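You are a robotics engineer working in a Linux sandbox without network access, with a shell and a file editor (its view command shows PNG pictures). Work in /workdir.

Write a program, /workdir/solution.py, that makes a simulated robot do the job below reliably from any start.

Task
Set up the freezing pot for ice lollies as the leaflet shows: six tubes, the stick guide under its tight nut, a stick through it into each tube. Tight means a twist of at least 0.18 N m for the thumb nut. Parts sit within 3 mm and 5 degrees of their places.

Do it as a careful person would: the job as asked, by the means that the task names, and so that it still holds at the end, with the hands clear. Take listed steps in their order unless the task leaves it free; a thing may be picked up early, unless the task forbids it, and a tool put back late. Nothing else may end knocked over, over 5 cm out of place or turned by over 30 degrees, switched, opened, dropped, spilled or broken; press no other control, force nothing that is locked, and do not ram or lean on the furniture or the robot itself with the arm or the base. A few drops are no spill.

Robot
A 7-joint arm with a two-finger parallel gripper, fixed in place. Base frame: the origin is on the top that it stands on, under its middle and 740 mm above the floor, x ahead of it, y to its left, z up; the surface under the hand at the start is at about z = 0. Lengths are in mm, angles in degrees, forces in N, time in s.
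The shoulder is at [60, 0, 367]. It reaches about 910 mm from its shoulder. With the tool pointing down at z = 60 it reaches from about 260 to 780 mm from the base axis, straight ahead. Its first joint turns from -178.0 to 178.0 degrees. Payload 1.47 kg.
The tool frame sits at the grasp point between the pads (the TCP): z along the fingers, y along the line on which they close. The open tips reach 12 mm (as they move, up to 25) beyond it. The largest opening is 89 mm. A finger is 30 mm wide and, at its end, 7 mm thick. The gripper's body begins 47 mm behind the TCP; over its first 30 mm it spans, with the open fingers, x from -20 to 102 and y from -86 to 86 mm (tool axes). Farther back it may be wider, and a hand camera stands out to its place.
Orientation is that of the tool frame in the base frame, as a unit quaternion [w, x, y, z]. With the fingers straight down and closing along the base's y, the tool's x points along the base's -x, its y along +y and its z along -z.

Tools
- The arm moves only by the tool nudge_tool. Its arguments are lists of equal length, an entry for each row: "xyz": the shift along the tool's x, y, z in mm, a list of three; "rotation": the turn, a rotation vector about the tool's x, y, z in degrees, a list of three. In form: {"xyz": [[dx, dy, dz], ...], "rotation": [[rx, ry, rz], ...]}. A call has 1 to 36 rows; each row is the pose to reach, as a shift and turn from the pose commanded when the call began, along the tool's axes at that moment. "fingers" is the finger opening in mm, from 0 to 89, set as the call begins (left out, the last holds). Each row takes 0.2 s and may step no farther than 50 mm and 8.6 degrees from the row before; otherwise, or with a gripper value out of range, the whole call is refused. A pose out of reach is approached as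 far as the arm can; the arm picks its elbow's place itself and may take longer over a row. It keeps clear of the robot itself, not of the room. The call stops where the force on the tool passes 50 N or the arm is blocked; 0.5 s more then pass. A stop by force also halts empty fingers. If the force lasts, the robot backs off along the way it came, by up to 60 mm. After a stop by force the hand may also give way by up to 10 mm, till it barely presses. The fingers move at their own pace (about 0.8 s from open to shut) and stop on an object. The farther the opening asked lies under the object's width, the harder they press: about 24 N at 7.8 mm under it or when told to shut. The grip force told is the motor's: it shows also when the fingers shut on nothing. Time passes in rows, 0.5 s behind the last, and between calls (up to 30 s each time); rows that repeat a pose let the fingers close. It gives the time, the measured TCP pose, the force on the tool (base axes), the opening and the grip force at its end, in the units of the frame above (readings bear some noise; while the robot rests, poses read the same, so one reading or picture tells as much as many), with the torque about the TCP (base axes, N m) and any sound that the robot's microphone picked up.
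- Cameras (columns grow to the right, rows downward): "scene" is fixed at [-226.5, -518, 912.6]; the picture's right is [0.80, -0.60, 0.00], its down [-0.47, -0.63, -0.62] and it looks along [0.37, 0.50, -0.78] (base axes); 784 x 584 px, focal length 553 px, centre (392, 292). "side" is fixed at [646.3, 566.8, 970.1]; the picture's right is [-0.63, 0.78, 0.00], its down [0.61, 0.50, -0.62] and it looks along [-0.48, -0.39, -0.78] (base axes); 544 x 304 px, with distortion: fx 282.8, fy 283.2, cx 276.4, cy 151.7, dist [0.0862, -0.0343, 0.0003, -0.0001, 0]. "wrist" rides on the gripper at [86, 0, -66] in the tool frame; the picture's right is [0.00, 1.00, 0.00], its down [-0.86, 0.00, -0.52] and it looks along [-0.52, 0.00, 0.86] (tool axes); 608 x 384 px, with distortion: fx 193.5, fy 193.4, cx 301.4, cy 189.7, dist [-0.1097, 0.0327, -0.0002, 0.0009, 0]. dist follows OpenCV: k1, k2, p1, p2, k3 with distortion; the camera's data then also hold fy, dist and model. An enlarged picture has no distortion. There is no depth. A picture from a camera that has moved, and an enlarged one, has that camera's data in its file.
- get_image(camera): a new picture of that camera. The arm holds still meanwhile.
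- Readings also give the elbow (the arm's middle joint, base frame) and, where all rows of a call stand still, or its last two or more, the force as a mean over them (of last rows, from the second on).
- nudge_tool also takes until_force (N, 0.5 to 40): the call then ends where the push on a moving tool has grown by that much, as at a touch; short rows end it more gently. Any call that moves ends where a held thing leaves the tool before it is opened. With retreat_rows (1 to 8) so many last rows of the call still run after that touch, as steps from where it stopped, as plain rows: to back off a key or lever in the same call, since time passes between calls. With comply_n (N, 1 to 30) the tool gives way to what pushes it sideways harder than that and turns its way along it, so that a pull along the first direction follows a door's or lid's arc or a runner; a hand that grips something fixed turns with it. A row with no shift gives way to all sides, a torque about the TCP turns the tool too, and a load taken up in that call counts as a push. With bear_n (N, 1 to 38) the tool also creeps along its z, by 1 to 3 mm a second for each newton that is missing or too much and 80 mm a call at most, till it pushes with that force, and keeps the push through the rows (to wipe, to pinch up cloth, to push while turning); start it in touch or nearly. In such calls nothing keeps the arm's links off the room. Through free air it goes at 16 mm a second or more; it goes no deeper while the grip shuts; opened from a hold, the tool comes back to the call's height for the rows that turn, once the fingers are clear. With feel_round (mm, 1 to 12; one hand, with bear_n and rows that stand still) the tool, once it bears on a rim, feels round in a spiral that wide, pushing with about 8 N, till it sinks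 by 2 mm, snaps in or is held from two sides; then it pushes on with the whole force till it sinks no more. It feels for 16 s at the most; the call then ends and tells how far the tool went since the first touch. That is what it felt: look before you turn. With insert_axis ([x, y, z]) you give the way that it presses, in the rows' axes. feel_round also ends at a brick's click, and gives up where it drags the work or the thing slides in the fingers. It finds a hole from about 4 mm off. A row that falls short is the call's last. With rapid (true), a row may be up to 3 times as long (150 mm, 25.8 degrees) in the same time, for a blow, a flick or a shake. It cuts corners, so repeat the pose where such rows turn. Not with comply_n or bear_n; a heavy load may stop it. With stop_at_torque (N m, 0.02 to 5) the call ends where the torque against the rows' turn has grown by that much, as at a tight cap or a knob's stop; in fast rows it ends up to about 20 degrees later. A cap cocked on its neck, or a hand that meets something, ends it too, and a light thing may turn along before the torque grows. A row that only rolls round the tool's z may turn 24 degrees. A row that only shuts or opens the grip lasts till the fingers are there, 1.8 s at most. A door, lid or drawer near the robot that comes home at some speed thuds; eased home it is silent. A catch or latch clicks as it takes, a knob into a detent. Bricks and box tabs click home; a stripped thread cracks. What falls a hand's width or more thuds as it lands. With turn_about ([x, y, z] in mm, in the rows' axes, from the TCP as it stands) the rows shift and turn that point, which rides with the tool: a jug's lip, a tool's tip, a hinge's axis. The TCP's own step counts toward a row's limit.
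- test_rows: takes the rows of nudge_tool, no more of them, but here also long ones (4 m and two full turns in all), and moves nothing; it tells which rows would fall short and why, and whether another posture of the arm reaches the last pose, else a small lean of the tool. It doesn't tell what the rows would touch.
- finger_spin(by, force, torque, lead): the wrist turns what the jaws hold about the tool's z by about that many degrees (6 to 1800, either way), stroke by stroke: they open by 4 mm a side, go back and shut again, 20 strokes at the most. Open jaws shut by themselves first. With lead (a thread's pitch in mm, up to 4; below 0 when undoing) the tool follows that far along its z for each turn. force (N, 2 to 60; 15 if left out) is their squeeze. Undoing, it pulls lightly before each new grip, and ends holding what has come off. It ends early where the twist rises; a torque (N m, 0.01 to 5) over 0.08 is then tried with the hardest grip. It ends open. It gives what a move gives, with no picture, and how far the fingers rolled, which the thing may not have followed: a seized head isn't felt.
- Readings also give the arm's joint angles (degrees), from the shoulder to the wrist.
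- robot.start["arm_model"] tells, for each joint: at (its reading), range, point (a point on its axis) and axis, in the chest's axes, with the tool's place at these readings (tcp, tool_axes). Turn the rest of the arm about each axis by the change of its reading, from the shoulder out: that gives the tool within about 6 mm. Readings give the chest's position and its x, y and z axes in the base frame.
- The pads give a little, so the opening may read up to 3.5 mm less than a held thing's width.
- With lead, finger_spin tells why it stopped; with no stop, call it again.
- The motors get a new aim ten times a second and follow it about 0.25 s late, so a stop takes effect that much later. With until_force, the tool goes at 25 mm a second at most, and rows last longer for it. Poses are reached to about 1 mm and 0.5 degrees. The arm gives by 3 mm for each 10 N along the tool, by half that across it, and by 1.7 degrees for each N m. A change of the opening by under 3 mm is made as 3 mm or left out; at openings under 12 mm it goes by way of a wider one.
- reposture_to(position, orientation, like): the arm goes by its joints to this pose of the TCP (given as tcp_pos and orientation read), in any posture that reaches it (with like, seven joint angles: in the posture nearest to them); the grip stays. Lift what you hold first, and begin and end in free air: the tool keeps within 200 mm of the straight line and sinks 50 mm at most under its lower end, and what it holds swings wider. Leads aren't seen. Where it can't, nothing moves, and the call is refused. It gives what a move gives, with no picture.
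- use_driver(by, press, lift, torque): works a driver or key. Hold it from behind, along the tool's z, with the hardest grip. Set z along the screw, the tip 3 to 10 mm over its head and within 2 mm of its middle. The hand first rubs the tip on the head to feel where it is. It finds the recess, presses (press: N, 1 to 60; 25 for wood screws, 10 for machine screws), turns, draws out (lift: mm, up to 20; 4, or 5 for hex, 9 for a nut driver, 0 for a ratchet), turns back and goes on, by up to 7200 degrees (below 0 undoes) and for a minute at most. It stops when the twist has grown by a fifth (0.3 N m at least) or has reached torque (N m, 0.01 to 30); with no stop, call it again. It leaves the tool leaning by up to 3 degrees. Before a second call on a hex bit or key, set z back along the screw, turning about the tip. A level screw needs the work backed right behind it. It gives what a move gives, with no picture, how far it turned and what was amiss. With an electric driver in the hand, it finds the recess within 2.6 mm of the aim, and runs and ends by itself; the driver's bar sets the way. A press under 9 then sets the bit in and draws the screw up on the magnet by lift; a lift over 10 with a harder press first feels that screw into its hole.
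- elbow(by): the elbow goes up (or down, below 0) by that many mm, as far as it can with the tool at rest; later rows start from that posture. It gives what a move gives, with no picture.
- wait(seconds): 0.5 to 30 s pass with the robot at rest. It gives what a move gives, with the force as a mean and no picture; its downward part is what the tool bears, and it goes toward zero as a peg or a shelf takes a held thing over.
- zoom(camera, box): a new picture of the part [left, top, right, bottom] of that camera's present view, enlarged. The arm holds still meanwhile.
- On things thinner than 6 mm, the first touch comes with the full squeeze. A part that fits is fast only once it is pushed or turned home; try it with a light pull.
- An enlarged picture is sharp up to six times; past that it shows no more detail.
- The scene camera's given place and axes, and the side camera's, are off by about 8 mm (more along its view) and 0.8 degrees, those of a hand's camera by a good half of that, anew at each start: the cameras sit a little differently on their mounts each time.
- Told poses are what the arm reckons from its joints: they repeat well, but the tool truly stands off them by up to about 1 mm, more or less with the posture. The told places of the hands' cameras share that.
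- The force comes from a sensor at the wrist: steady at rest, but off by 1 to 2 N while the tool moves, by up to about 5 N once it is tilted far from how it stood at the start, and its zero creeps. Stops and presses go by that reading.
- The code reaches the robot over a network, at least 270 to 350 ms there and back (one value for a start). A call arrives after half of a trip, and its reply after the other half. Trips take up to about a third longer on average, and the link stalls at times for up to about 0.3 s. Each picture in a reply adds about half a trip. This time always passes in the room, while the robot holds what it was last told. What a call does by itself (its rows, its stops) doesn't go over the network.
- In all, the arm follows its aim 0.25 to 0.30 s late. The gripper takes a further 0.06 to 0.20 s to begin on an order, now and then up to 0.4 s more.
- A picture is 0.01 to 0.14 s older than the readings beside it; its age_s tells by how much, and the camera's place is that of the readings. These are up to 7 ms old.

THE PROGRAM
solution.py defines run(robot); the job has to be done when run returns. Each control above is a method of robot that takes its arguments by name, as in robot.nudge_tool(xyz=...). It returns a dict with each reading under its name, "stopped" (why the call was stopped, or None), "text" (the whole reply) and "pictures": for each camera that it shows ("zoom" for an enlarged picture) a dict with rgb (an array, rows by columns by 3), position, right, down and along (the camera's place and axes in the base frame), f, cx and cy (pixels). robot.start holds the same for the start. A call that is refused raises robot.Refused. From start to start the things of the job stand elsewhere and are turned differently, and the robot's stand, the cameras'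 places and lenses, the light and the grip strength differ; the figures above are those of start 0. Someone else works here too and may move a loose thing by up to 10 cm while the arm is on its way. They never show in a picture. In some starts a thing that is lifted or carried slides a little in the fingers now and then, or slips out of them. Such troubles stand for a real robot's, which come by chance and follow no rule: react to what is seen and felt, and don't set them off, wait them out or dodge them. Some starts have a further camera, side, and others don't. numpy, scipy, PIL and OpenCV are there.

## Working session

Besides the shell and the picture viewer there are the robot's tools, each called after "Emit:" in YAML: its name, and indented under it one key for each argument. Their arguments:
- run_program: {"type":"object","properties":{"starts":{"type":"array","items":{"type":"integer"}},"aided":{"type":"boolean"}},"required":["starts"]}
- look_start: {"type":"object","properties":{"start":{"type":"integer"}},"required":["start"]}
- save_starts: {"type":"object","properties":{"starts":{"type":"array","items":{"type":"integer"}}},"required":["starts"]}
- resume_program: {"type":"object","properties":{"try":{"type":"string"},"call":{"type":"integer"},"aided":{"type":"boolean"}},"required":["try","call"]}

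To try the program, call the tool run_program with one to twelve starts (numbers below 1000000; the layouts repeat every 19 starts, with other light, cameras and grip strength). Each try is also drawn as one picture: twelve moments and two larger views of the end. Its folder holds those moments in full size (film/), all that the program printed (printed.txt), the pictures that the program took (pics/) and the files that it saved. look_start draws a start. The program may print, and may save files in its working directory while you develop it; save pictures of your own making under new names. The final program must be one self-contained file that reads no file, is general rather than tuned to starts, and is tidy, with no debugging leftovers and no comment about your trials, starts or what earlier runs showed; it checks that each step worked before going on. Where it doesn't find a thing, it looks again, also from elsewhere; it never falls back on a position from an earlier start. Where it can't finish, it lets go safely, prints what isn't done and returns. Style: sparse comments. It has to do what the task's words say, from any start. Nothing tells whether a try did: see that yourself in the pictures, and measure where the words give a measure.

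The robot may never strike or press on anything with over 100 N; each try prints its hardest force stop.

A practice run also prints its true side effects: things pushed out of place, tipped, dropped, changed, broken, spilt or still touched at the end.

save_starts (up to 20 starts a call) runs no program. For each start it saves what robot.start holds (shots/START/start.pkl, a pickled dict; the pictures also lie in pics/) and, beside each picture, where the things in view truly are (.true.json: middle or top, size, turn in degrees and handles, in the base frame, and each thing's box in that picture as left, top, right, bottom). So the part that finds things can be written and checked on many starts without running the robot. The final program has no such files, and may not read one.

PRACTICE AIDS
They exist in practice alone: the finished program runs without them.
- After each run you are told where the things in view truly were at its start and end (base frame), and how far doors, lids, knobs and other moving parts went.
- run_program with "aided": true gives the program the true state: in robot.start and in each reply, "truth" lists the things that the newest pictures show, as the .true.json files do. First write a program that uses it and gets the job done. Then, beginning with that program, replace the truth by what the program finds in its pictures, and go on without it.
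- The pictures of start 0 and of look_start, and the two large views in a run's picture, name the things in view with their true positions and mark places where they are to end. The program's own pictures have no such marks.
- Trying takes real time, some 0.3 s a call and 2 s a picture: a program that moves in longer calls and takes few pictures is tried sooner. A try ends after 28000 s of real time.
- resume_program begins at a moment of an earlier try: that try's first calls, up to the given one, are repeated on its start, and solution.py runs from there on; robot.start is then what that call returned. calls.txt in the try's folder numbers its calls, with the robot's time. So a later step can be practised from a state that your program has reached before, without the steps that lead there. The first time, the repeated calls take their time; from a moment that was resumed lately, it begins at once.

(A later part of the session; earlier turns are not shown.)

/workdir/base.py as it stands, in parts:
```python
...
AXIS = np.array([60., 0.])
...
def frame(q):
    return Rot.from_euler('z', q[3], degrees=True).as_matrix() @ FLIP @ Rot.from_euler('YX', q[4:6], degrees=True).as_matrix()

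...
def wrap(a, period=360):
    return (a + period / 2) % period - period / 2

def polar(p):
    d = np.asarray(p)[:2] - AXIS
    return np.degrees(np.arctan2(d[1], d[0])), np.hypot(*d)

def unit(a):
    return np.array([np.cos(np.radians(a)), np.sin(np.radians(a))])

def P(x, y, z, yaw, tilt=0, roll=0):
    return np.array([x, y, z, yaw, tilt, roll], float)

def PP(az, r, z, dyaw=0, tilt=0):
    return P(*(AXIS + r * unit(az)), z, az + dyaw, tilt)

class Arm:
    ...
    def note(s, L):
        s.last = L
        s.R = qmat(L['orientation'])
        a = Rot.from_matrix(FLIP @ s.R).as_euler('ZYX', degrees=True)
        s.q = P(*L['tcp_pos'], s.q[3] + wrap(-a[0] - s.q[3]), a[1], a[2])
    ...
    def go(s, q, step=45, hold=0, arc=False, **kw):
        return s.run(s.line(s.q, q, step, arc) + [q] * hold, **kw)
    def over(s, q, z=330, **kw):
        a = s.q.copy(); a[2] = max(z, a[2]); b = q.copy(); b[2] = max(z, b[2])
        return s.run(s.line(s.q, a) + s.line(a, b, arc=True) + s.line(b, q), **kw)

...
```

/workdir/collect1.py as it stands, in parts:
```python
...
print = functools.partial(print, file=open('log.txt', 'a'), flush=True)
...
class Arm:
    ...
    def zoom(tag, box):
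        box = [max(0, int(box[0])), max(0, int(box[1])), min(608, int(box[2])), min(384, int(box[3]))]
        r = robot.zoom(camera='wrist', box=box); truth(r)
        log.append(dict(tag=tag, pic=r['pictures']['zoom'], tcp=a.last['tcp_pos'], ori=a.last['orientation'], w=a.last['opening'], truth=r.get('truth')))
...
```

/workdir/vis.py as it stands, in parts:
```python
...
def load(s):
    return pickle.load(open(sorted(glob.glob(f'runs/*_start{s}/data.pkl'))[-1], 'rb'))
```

View /tmp/a.png

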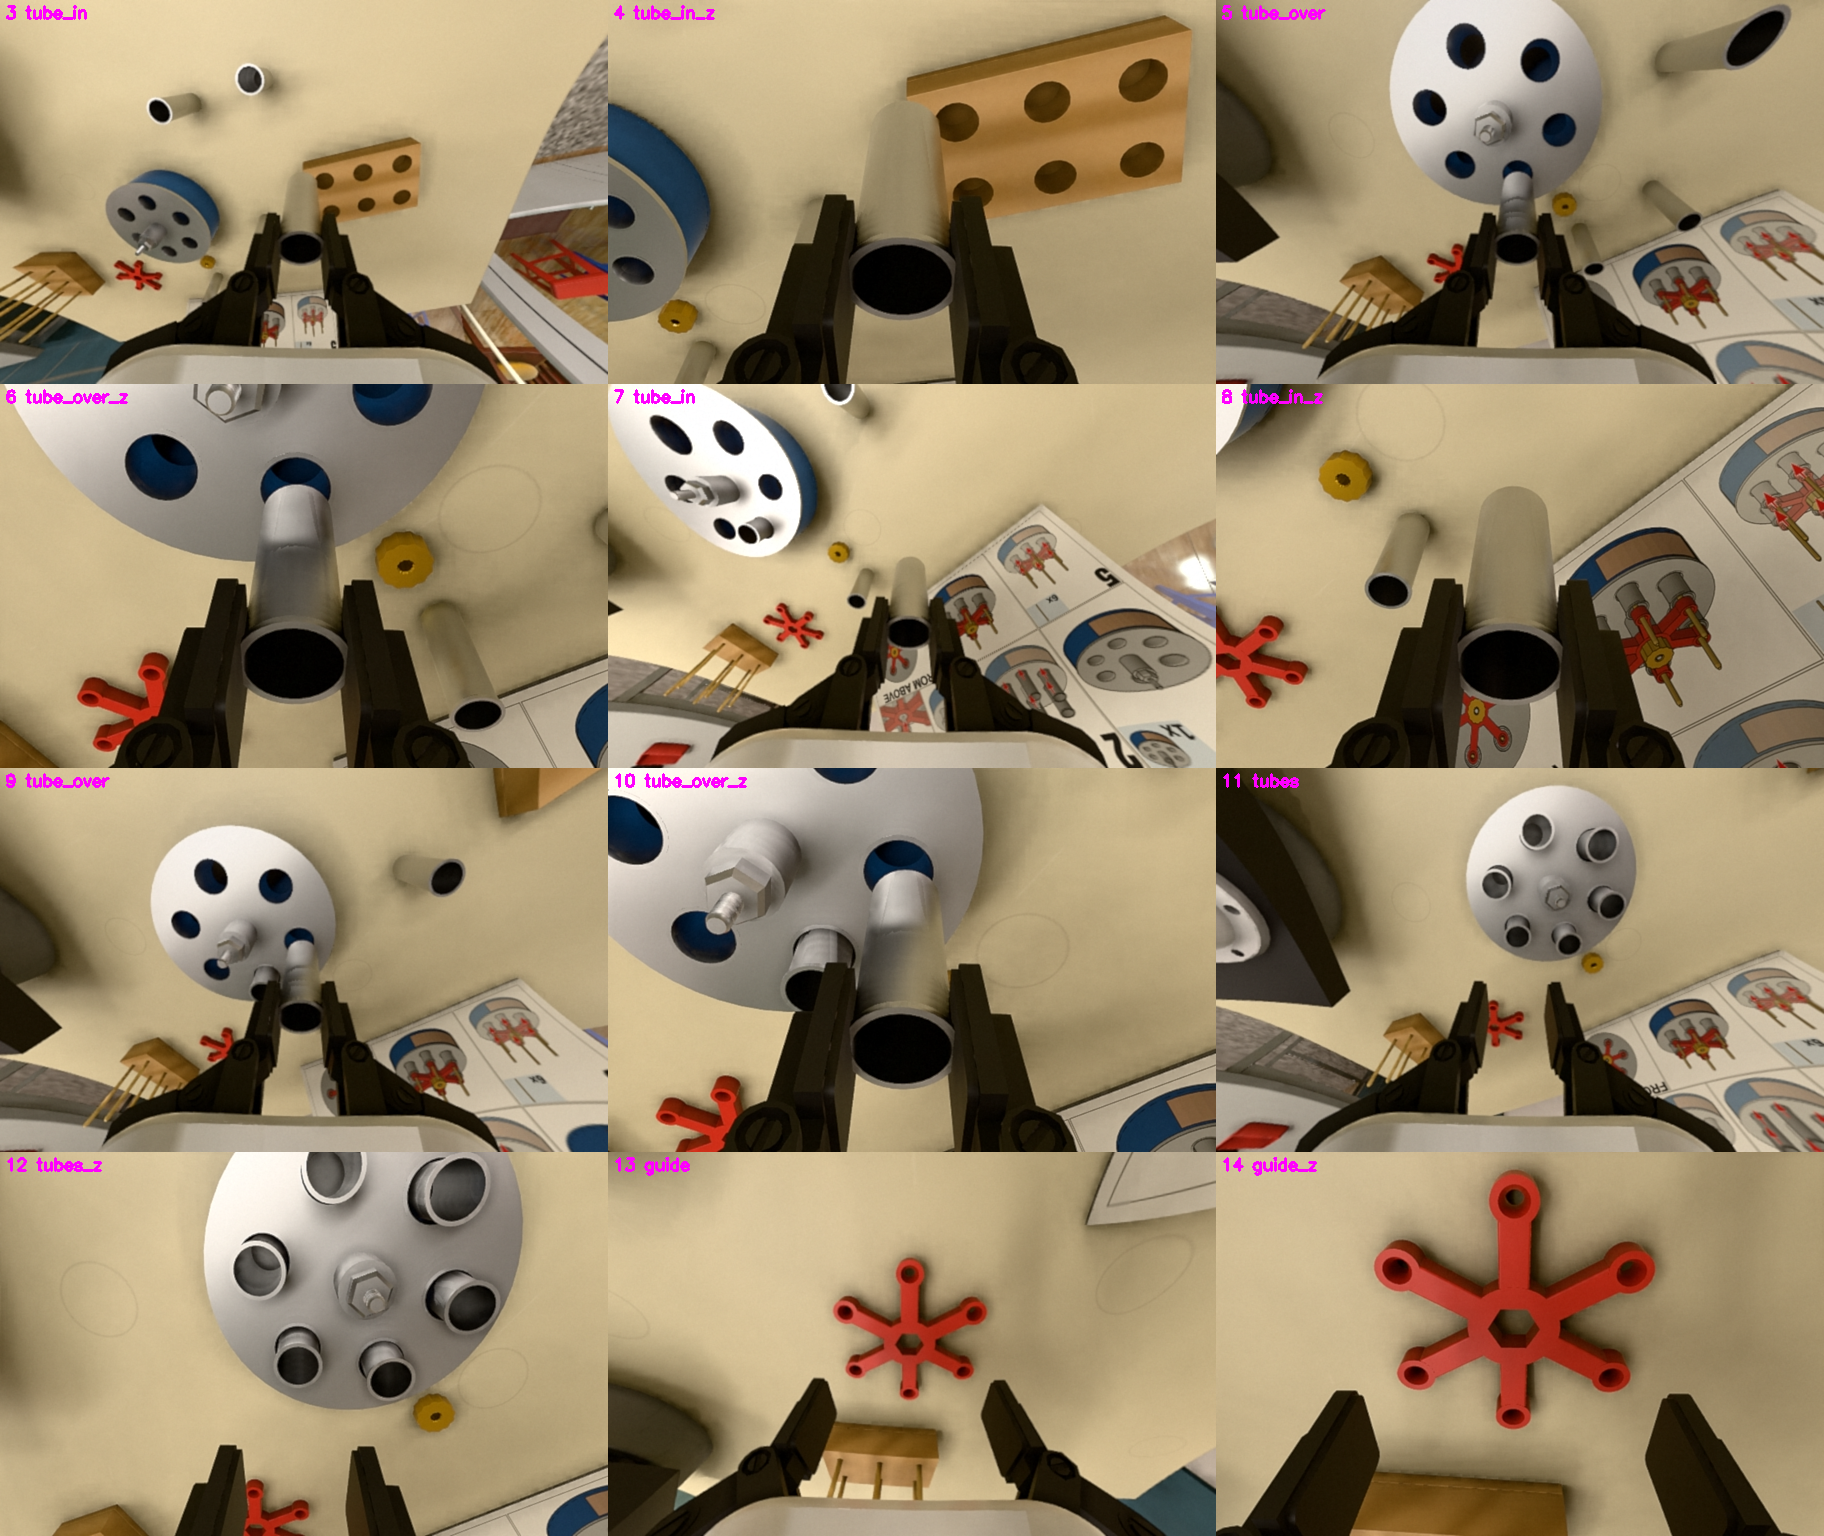

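View /tmp/b.png

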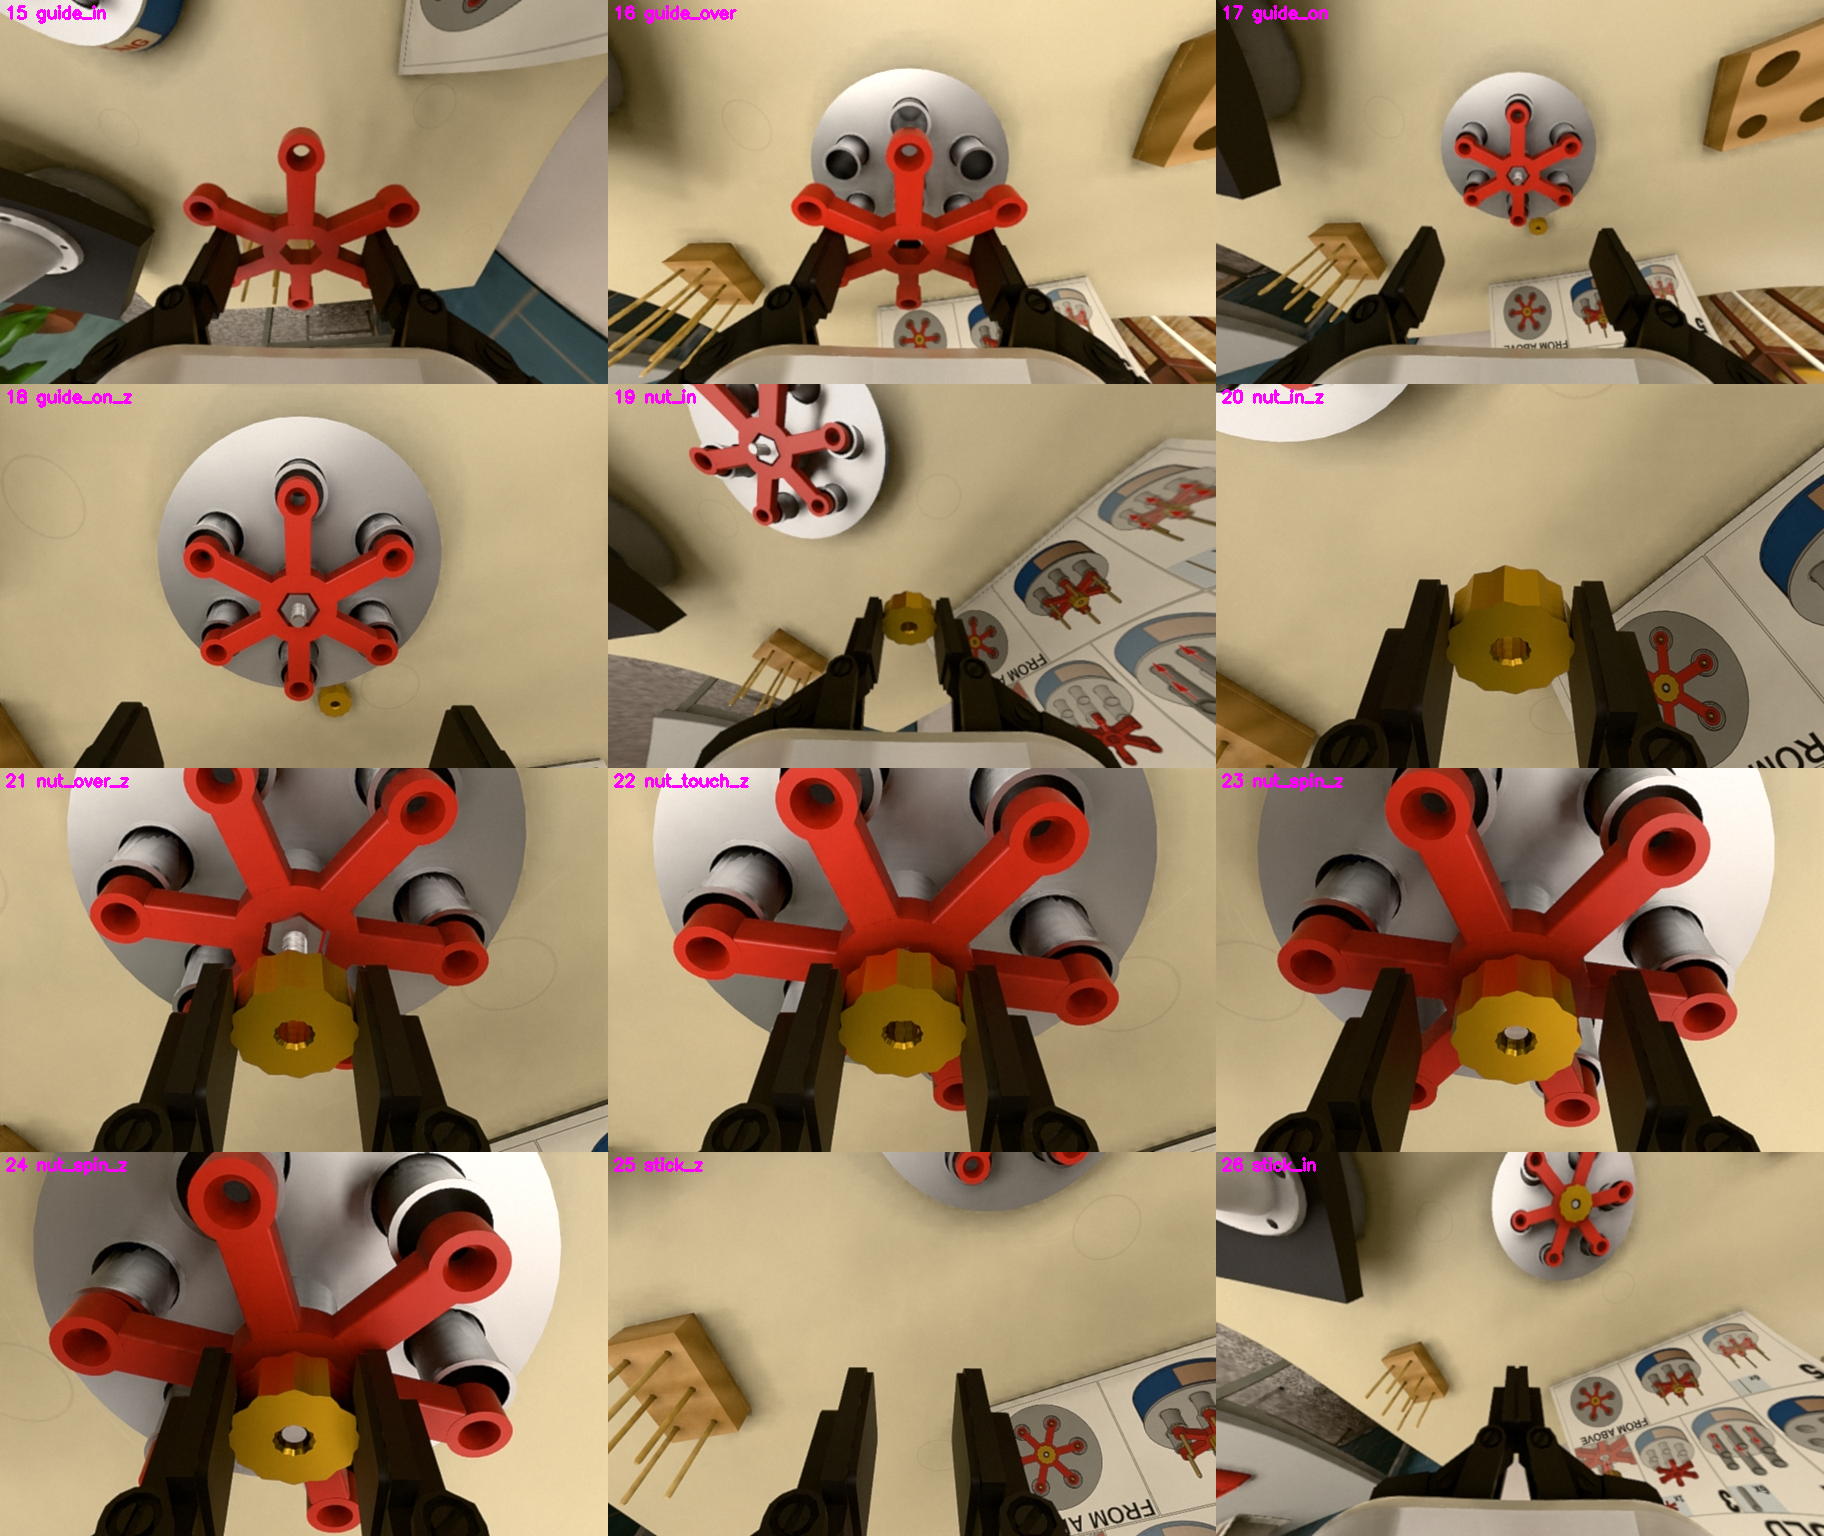

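```bash
cd /workdir && head -14 runs/010_start18/log.txt | cut -c1-200; python3 - <<'E'
import pickle
d=pickle.load(open('shots/18/start.pkl','rb'))
print(d['joint angles'],d['elbow'],d['tcp_pos'],d['orientation']); print(d['arm_model'])
for s in range(39):
    d=pickle.load(open(f'shots/{s}/start.pkl','rb')); print(s,d['joint angles'],d['tcp_pos'])
E
cat kin.py
```

```text
go [458.4, 44.0, 380.0, 180.0, 0.0, 0.0] err [-0.2, -0.2, 0.8, 0.0, -0.1, 0.0] F [0.0, 0.0, 0.3] T [0.0, 0.01, 0.0] w 88.8 0.0 None [82, -38, -60, 122, -32, 81, -146] []
go [487.4, 47.0, 380.0, 96.3, 0.0, 0.0] err [-0.3, 0.6, -1.2, 0.0, -0.1, 0.1] F [0.4, 0.2, -0.1] T [-0.04, 0.07, 0.0] w 88.8 0.2 None [71, -18, -57, 118, -16, 73, -77] []
go [487.4, 47.0, 380.0, 6.3, 0.0, 0.0] err [0.1, 0.1, 0.2, -0.4, 0.0, 0.2] F [0.5, 0.1, 0.2] T [-0.02, 0.06, 0.0] w 88.8 0.1 None [55, -13, -44, 118, -10, 72, 8] []
go [318.1, 368.6, 340.0, 55.0, 25.0, 0.0] err [-2.8, -1.7, -0.6, 0.3, -0.2, -0.1] F [1.2, 0.1, 0.5] T [-0.03, 0.17, 0.08] w 88.8 0.0 None [76, -22, -21, 144, -14, 32, 10] []
outer []
go [510.0, 0.0, 340.0, 0.0, 25.0, 0.0] err [1.5, 0.5, 0.1, -0.1, -0.0, 0.2] F [0.8, 0.1, 0.6] T [-0.02, 0.15, 0.01] w 88.8 0.1 None [40, -25, -39, 143, -28, 34, 20] []
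outer []
go [318.1, -368.6, 340.0, -55.0, 25.0, 0.0] err [0.3, -0.8, 0.5, -0.0, 0.2, -0.1] F [0.0, 0.2, 0.5] T [0.0, 0.04, 0.0] w 88.8 0.0 None [2, -33, -53, 141, -44, 41, 32] []
outer []
[{'name': 'freezing pot', 'centre': [402.0, 38.0, 56.0], 'size': [180.0, 180.0, 112.0], 'yaw': -63.0, 'tilt': 0, 'foot_top_z': [0.0, 112.0]}, {'name': 'lolly tube', 'centre': [546.0, 280.0, 38.0], 'si
go [546.0, 280.0, 130.0, 119.9, 0.0, 0.0] err [-1.1, 1.6, 0.2, 0.2, -0.2, 0.1] F [0.4, 0.3, 0.1] T [-0.04, 0.06, 0.0] w 50.2 0.0 None [159, -56, -117, 102, -58, 61, -55] []
go [546.0, 280.0, 85.0, 119.9, 0.0, 0.0] err [0.3, 0.1, -0.2, -0.0, 0.3, -0.2] F [0.3, -0.2, 0.1] T [0.03, 0.04, 0.01] w 50.2 0.0 None [161, -61, -121, 102, -63, 57, -54] []
go [546.3, 280.1, 84.8, 119.9, 0.3, -0.2] err [-0.4, -0.2, -0.2, -0.0, 0.0, 0.2] F [0.3, -0.1, 0.0] T [0.0, 0.05, 0.0] w 25.7 25.3 None [161, -61, -121, 102, -63, 57, -54] [('mean force', [0.37, -0.18
go [546.0, 280.0, 220.0, 119.9, 0.0, 0.0] err [0.2, -0.5, 0.8, -0.0, -0.1, -0.1] F [0.8, 0.1, -0.1] T [-0.01, 0.1, 0.0] w 25.7 24.9 None [155, -50, -109, 100, -51, 69, -59] []
[83.9, -37.7, -65.9, 129.3, -36.0, 72.0, -144.0] [90.0, -166.1, 611.9] [458.4, 44.0, 319.1] [0.0, 0.0, 1.0, 0.0]
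{'at': [83.91, -37.71, -65.94, 129.32, -35.97, 72.02, -144.05], 'range': [[-175.0, 175.0], [-116.0, 118.0], [-175.0, 175.0], [-3.0, 181.0], [-175.0, 175.0], [-95.0, 178.0], [-175.0, 175.0]], 'point': [[60.0, 0.0, 0.0], [60.0, 0.0, 0.0], [41.0, -178.2, 231.8], [90.5, -166.4, 244.9], [396.6, -0.6, 199.0], [396.6, -0.6, 199.0], [458.1, 44.0, 102.0]], 'axis': [[0.0, 0.0, 1.0], [-0.9944, 0.106, 0.0], [-0.0648, -0.6082, 0.7911], [-0.3288, 0.7615, 0.5585], [0.77, 0.5586, -0.3084], [-0.5873, 0.8093, -0.0003], [0.0004, -0.0001, -1.0]], 'slides': [False, False, False, False, False, False, False], 'tcp': [458.2, 44.0, -47.8], 'tool_axes': [[-1.0, -0.0002, -0.0004], [-0.0002, 1.0, -0.0001], [0.0004, -0.0001, -1.0]]}
0 [-35.0, -11.7, -3.8, 124.0, -0.9, 67.6, 141.6] [382.1, -261.5, 359.7]
1 [62.3, -29.7, -33.5, 144.2, -17.9, 62.5, -139.0] [363.8, 144.2, 303.3]
2 [-59.2, -24.5, 5.3, 138.6, 2.4, 65.9, 124.6] [267.7, -277.5, 339.1]
3 [28.5, 5.2, 10.5, 116.9, -1.1, 58.1, -140.5] [439.4, 303.7, 291.9]
4 [76.6, 1.9, 6.0, 109.2, -0.2, 69.0, -97.3] [123.9, 481.1, 360.5]
5 [-34.6, 1.8, -4.6, 109.3, 0.1, 68.9, 140.8] [436.5, -306.1, 360.1]
6 [-100.1, -53.9, 68.9, 127.4, 49.5, 82.7, 128.2] [455.4, -81.1, 314.7]
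7 [41.5, -0.5, 5.9, 116.9, 0.0, 63.6, -132.6] [376.1, 343.9, 330.8]
8 [-92.9, -50.3, 67.3, 126.3, 45.9, 82.0, 135.7] [460.9, -45.2, 328.7]
9 [-62.6, -25.5, 4.2, 149.7, 2.2, 55.8, 119.9] [230.5, -275.7, 278.7]
10 [91.5, -34.5, -67.4, 130.1, -34.0, 68.6, -137.8] [451.0, 101.8, 307.7]
11 [-52.9, -14.3, 28.1, 127.5, 7.4, 65.4, 151.4] [436.0, -154.8, 342.8]
12 [-45.9, -26.2, 4.9, 144.3, 2.5, 61.8, 137.3] [313.2, -216.6, 313.0]
13 [59.5, -26.2, -27.1, 142.5, -13.0, 61.6, -138.7] [359.8, 172.2, 308.7]
14 [-57.8, -15.3, 38.4, 130.5, 10.7, 62.0, 154.5] [447.6, -115.6, 319.9]
15 [57.0, -37.9, -25.4, 143.6, -16.1, 72.3, -138.5] [333.5, 133.1, 346.4]
16 [28.5, 4.9, 10.3, 116.4, -1.0, 58.8, -140.6] [439.7, 303.0, 296.6]
17 [48.3, -2.7, 6.9, 126.4, 0.4, 56.2, -124.9] [312.2, 363.8, 289.1]
18 [83.9, -37.7, -65.9, 129.3, -36.0, 72.0, -144.0] [458.4, 44.0, 319.1]
19 [-89.3, 42.8, 104.8, 128.4, -44.0, 71.3, -142.3] [477.6, 23.7, 287.6]
20 [-55.9, -13.4, 28.6, 129.1, 7.0, 62.8, 148.6] [428.2, -174.9, 328.5]
21 [-49.1, -16.8, 7.1, 140.3, 2.5, 56.3, 136.3] [337.3, -245.9, 290.4]
22 [84.9, -31.9, -72.9, 134.3, -35.2, 61.2, -146.4] [460.6, 42.9, 267.6]
23 [35.4, 3.6, 7.3, 112.5, -0.5, 64.0, -137.0] [419.9, 330.0, 328.7]
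24 [72.6, -27.3, -47.2, 131.9, -21.2, 68.8, -143.3] [420.6, 120.4, 340.5]
25 [-99.6, -54.1, 70.3, 128.5, 50.4, 81.3, 128.4] [456.5, -77.4, 303.3]
26 [9.3, 6.4, 16.6, 121.1, -2.3, 52.8, -152.8] [492.7, 205.9, 260.1]
27 [44.2, -28.1, 6.5, 143.4, 3.4, 64.6, -131.4] [263.9, 257.2, 326.6]
28 [-42.8, -12.1, 6.8, 124.1, 1.5, 68.0, 143.2] [396.4, -238.9, 361.0]
29 [94.9, -35.1, -64.2, 126.5, -32.6, 73.4, -134.2] [444.4, 129.1, 338.0]
30 [-33.3, 3.7, -8.4, 122.5, 0.8, 53.9, 137.9] [411.2, -311.4, 269.9]
31 [-54.8, -24.6, 4.8, 134.9, 2.1, 69.7, 128.9] [288.8, -264.9, 361.9]
32 [49.1, -11.1, 6.2, 134.5, 1.4, 56.6, -125.5] [286.0, 329.6, 293.5]
33 [-49.7, -4.8, 4.3, 117.5, 0.4, 67.3, 134.4] [376.6, -319.4, 355.8]
34 [-92.8, 46.5, 109.2, 124.7, -44.3, 78.6, -145.2] [478.2, -6.1, 322.1]
35 [-39.0, -11.0, 7.4, 129.1, 1.6, 61.9, 147.4] [410.8, -212.7, 324.7]
36 [67.1, -11.0, -38.9, 124.1, -7.7, 64.7, -147.9] [444.6, 185.1, 338.6]
37 [-48.0, -20.3, 4.6, 139.3, 1.8, 60.9, 135.4] [324.5, -246.2, 314.6]
38 [83.7, 59.7, -112.7, 126.0, 52.9, 88.5, 132.0] [461.7, -34.4, 323.1]
import numpy as np,pickle
from scipy.spatial.transform import Rotation as Rot
for s in (0,3,6):
    m=pickle.load(open(f'shots/{s}/start.pkl','rb'))['arm_model']
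    P=np.array(m['point']);A=np.array(m['axis']);tcp=np.array(m['tcp']);T=np.array(m['tool_axes']).T
    for i in range(6,-1,-1):
        R=Rot.from_rotvec(-np.radians(m['at'][i])*A[i]/np.linalg.norm(A[i])).as_matrix()
        P[i+1:]=(P[i+1:]-P[i])@R.T+P[i];A[i+1:]=A[i+1:]@R.T;tcp=R@(tcp-P[i])+P[i];T=R@T
    print(P.round(1),A.round(3),tcp.round(1),T.round(3),m['range'])
```

```bash
cd /workdir && python3 kin.py | head -22; cat runs/010_start18/calls.txt | sed -n '1,6p;88,100p' | cut -c1-200
```

```text
[[ 6.000e+01  0.000e+00  0.000e+00]
 [ 6.000e+01  0.000e+00  0.000e+00]
 [ 6.000e+01 -0.000e+00  2.930e+02]
 [ 1.125e+02 -0.000e+00  2.931e+02]
 [ 3.490e+01 -0.000e+00  6.356e+02]
 [ 3.490e+01 -0.000e+00  6.356e+02]
 [-4.100e+01 -1.000e-01  7.327e+02]] [[ 0.  0.  1.]
 [-0.  1.  0.]
 [-0.  0.  1.]
 [-0.  1. -0.]
 [-0.  0.  1.]
 [-0.  1.  0.]
 [-0. -0.  1.]] [-4.100e+01 -1.000e-01  8.825e+02] [[-1.  0. -0.]
 [-0. -1. -0.]
 [-0. -0.  1.]] [[-175.0, 175.0], [-116.0, 118.0], [-175.0, 175.0], [-3.0, 181.0], [-175.0, 175.0], [-95.0, 178.0], [-175.0, 175.0]]
[[ 60.    0.    0. ]
 [ 60.    0.    0. ]
 [ 60.   -0.  293.1]
 [112.6  -0.  293. ]
 [ 35.1   0.  635.5]
 [ 35.1   0.  635.5]
 [-40.9   0.  732.5]] [[ 0.  0.  1.]
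1 1.3 s nudge_tool
2 4.3 s nudge_tool
3 7.5 s nudge_tool
4 10.7 s nudge_tool
5 11.0 s get_image
6 14.4 s nudge_tool
88 166.0 s nudge_tool
89 166.3 s zoom
90 170.1 s nudge_tool
91 170.4 s zoom
92 235.6 s finger_spin
93 235.9 s zoom
94 264.3 s finger_spin
95 264.6 s zoom
96 268.1 s nudge_tool
97 270.1 s nudge_tool
98 270.4 s zoom
99 271.6 s nudge_tool
100 273.4 s nudge_tool
```

```bash
cd /workdir && cat >> base.py <<'E'

def posture(q):
    R = frame(q); z = R[:, 2]
    wrist = q[:3] - 247 * z - [*AXIS, 367]
    az = polar(q[:3] - 247 * z)[0]
    n = np.r_[unit(az), 0.]
    for _ in range(12):
        n = n - (n @ z) * z; n /= np.linalg.norm(n)
        w = wrist - 76 * n
        az = np.degrees(np.arctan2(w[1], w[0])); d = np.linalg.norm(w)
        if not 140 < d < 644: return None
        q2 = np.degrees(np.arctan2(np.hypot(*w[:2]), w[2]) - np.arccos((297.7 ** 2 + d * d - 351.2 ** 2) / (2 * 297.7 * d))) - 10.16
        q4 = 202.91 - np.degrees(np.arccos((297.7 ** 2 + 351.2 ** 2 - d * d) / (2 * 297.7 * 351.2)))
        F = Rot.from_euler('ZY', [az, q2 + q4], degrees=True).as_matrix()
        m = F[:, 2] - (F[:, 2] @ z) * z
        if np.linalg.norm(m) > .05: n = m * np.sign(m @ n)
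    E = F.T @ R @ np.diag([-1, -1, 1])
    q5, q6, q7 = Rot.from_matrix(E).as_euler('ZYZ', degrees=True)
    if abs(q5) > 90: q5, q6, q7 = wrap(q5 + 180), -q6, wrap(q7 + 180)
    return np.array([az, q2, 0, q4, q5, q6, q7])

def quat(q):
    x, y, z, w = Rot.from_matrix(frame(q)).as_quat()
    return [w, x, y, z]

def swing(s, q):
    j = posture(q)
    t = s.last['time_s']
    L = s.r.reposture_to(position=q[:3].tolist(), orientation=quat(q), like=j.tolist())
    s.q = q.copy(); s.note(L)
    print('swing', q.round(1).tolist(), 'err', (s.q - q).round(1).tolist(), j.round().tolist(), L['joint angles'], L['stopped'], round(L['time_s'] - t, 1))
    return L
Arm.swing = swing
E
cat base.py > solution.py && cat >> solution.py <<'E'

def run(robot):
    a = Arm(robot)
    log = []
    T = {}
    def truth(r):
        for t in r.get('truth', []): T[(t['name'], tuple(t['centre']))] = t
    truth(robot.start)
    def shot(tag, box=None):
        r = robot.get_image(camera='wrist') if box is None else robot.zoom(camera='wrist', box=box)
        log.append(dict(tag=tag, pic=list(r['pictures'].values())[0], tcp=a.last['tcp_pos'], ori=a.last['orientation'], w=a.last['opening'], truth=r.get('truth')))
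        print(tag, [(t['name'], t['centre'], t['yaw'], t['tilt']) for t in r['truth'] if np.hypot(*(np.array(t['centre'][:2]) - a.q[:2])) < 15])
        return r
    def get(n): return [t for t in T.values() if t['name'] == n]
    q = a.q.copy(); q[2] = 380
    a.go(q)
    az = polar(a.q)[0]; sg = 1 if az > 0 else -1
    a.swing(PP(az, 430, 380))
    for az in (55 * sg, 0, -55 * sg):
        a.swing(PP(az, 450, 340, 0, 25)); truth(shot('outer'))
    pot = get('freezing pot')[0]; pc = np.array(pot['centre'][:2]); paz = polar(pc)[0]
    def grip(w):
        a.run([a.q.copy()] * 1, fingers=w)
    def up(q, z):
        q = q.copy(); q[2] = z; return q
    box = [230, 130, 380, 290]
    a.swing(PP(0, 350, 340))
    try:
        for k, t in enumerate(get('lolly tube')):
            c = t['centre']; q = P(c[0], c[1], 85, polar(c)[0] + 90)
            if k < 3: a.swing(up(q, 230))
            else: a.over(up(q, 230), z=230)
            a.go(q, fingers=50)
            grip(0)
            a.go(up(q, 220))
            h = pc + 56 * unit(pot['yaw'] + 60 * k)
            if k < 3: a.swing(P(*h, 220, paz + 60))
            else:
                a.over(P(*h, 220, paz + 60), z=220); L = robot.elbow(by=200); a.note(L); print(L['text'])
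            a.go(P(*h, 160, paz + 60))
            a.go(P(*h, 85, paz + 60), step=5, until_force=4)
            grip(36)
            a.go(P(*h, 200, paz + 60))
        t = get('stick guide')[0]; c = t['centre']
        yaw = polar(c)[0] + 90; yaw += wrap(t['yaw'] - yaw, 60)
        a.swing(P(c[0], c[1], 230, yaw))
        a.go(P(c[0], c[1], 19, yaw), fingers=89)
        grip(0)
        a.go(P(c[0], c[1], 200, yaw))
        yaw = paz + 60; yaw += wrap(pot['yaw'] - yaw, 60)
        a.swing(P(*pc, 200, yaw))
        a.go(P(*pc, 145, yaw))
        a.go(P(*pc, 100, yaw), step=2, until_force=4)
        grip(89)
        a.go(P(*pc, 200, yaw))
        c = get('thumb nut')[0]['centre']; yaw = polar(c)[0] + 90
        a.swing(P(c[0], c[1], 200, yaw))
        a.go(P(c[0], c[1], 27.5, yaw), fingers=50)
        grip(0)
        a.go(P(c[0], c[1], 200, yaw))
        y0 = paz + 150
        a.swing(P(*pc, 200, y0))
        a.go(P(*pc, 150, y0))
        a.go(P(*pc, 125, y0), step=1.5, until_force=3)
        shot('nut_touch_z', box)
        z = a.q[2]
        for i in range(24):
            L = a.run([P(*pc, z - 1.25 * k * 20 / 360, y0 - k * 20) for k in range(1, 7)], stop_at_torque=.12)
            z -= 1.25 * (y0 - a.q[3]) / 360
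            shot('nut', box)
            if L['stopped']: break
            grip(42)
            a.run([P(*pc, z, y0 - k * 20) for k in range(5, -1, -1)])
            grip(0)
        for i in range(10):
            q = a.q.copy(); q[3] -= 3
            L = a.run([q, q, q])
            shot('tight', box)
            if abs(L['wrist_torque'][2]) > .4: break
        grip(45)
        shot('tight', box)
        a.go(up(a.q, 220))
        for k, t in enumerate(get('bamboo stick')):
            c = t['centre']; yaw = polar(c)[0] + 90
            a.swing(P(c[0], c[1], 270, yaw))
            a.go(P(c[0], c[1], 175, yaw), fingers=24)
            if k < 2: shot('stick_z', [200, 110, 400, 290])
            a.go(P(c[0], c[1], 135, yaw))
            grip(0)
            a.go(P(c[0], c[1], 275, yaw), step=20)
            if k < 2: shot('stick_in'); shot('stick_in_z', box)
            h = pc + 56 * unit(pot['yaw'] + 60 * k)
            a.swing(P(*h, 275, paz + 60))
            a.go(P(*h, 240, paz + 60))
            if k < 2: shot('stick_over'); shot('stick_over_z', box)
            a.go(P(*h, 126, paz + 60), step=4, until_force=3)
            grip(18)
            a.go(P(*h, 240, paz + 60))
        shot('end'); shot('end_z', [180, 60, 430, 260])
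    finally:
        pickle.dump(dict(log=log, truth=list(T.values())), open('data.pkl', 'wb'))
E
```

```text
(no output)
```

Emit:
run_program:
  starts: [18]
  aided: true

```text
start 18: the program crashed; ended at 233 s after 129 calls; force stops 0; side effects: lolly nut is still touched; picture: runs/011_start18/film.png
truly, at the start (base frame, mm): freezing pot middle [402.0, 38.0, 56.0], turned -63.0 degrees; lolly tube middle [546.0, 280.0, 38.0], turned -6.0 degrees; lolly tube middle [617.0, -36.0, 38.0], turned 100.0 degrees; lolly tube middle [384.0, 250.0, 38.0], turned -149.0 degrees; lolly tube middle [563.0, 112.0, 38.0], turned 106.0 degrees; lolly tube middle [536.0, -121.0, 38.0], turned 2.0 degrees; lolly tube middle [460.0, 325.0, 38.0], turned 46.0 degrees; stick guide middle [352.0, -246.0, 6.0], turned 155.0 degrees; bamboo stick middle [192.0, -263.0, 68.0], turned -150.0 degrees; bamboo stick middle [154.0, -285.0, 68.0], turned -150.0 degrees; bamboo stick middle [215.0, -301.0, 68.0], turned -150.0 degrees; bamboo stick middle [177.0, -324.0, 68.0], turned -150.0 degrees; bamboo stick middle [238.0, -340.0, 68.0], turned -150.0 degrees; bamboo stick middle [200.0, -362.0, 68.0], turned -150.0 degrees; thumb nut middle [499.0, -75.0, 7.0], turned -49.0 degrees; tube block middle [665.0, 269.0, 16.0], turned -135.0 degrees
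truly, at the end (base frame, mm): freezing pot middle [402.0, 38.0, 56.0], turned -63.0 degrees; lolly tube middle [427.0, -12.0, 46.0], turned -62.0 degrees; lolly tube middle [458.0, 35.0, 46.0], turned 81.0 degrees; lolly tube middle [433.0, 86.0, 46.0], turned 146.0 degrees; lolly tube middle [376.0, 88.0, 46.0], turned 70.0 degrees; lolly tube middle [347.0, 41.0, 46.0], turned -8.0 degrees; lolly tube middle [371.0, -8.0, 46.0], turned -14.0 degrees; stick guide middle [402.0, 38.0, 92.0], turned 177.0 degrees; bamboo stick middle [192.0, -263.0, 68.0], turned -150.0 degrees; bamboo stick middle [154.0, -285.0, 68.0], turned -150.0 degrees; bamboo stick middle [215.0, -301.0, 68.0], turned -150.0 degrees; bamboo stick middle [177.0, -324.0, 68.0], turned -150.0 degrees; bamboo stick middle [238.0, -340.0, 68.0], turned -150.0 degrees; thumb nut middle [402.0, 38.0, 108.0], turned 21.0 degrees; tube block middle [665.0, 269.0, 16.0], turned -135.0 degrees; leaflet middle [713.0, -223.0, 133.0], turned -139.0 degrees
Traceback (most recent call last):
  File "solution.py", line 173, in run
    L = a.run([P(*pc, z - 1.25 * k * 20 / 360, y0 - k * 20) for k in range(1, 7)], stop_at_torque=.12)
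  File "solution.py", line 43, in run
    L = s.r.nudge_tool(xyz=[(s.R.T @ (q[:3] - s.q[:3])).tolist() for q in part],
Refused: row 1 steps farther than a row can; nothing moved
```

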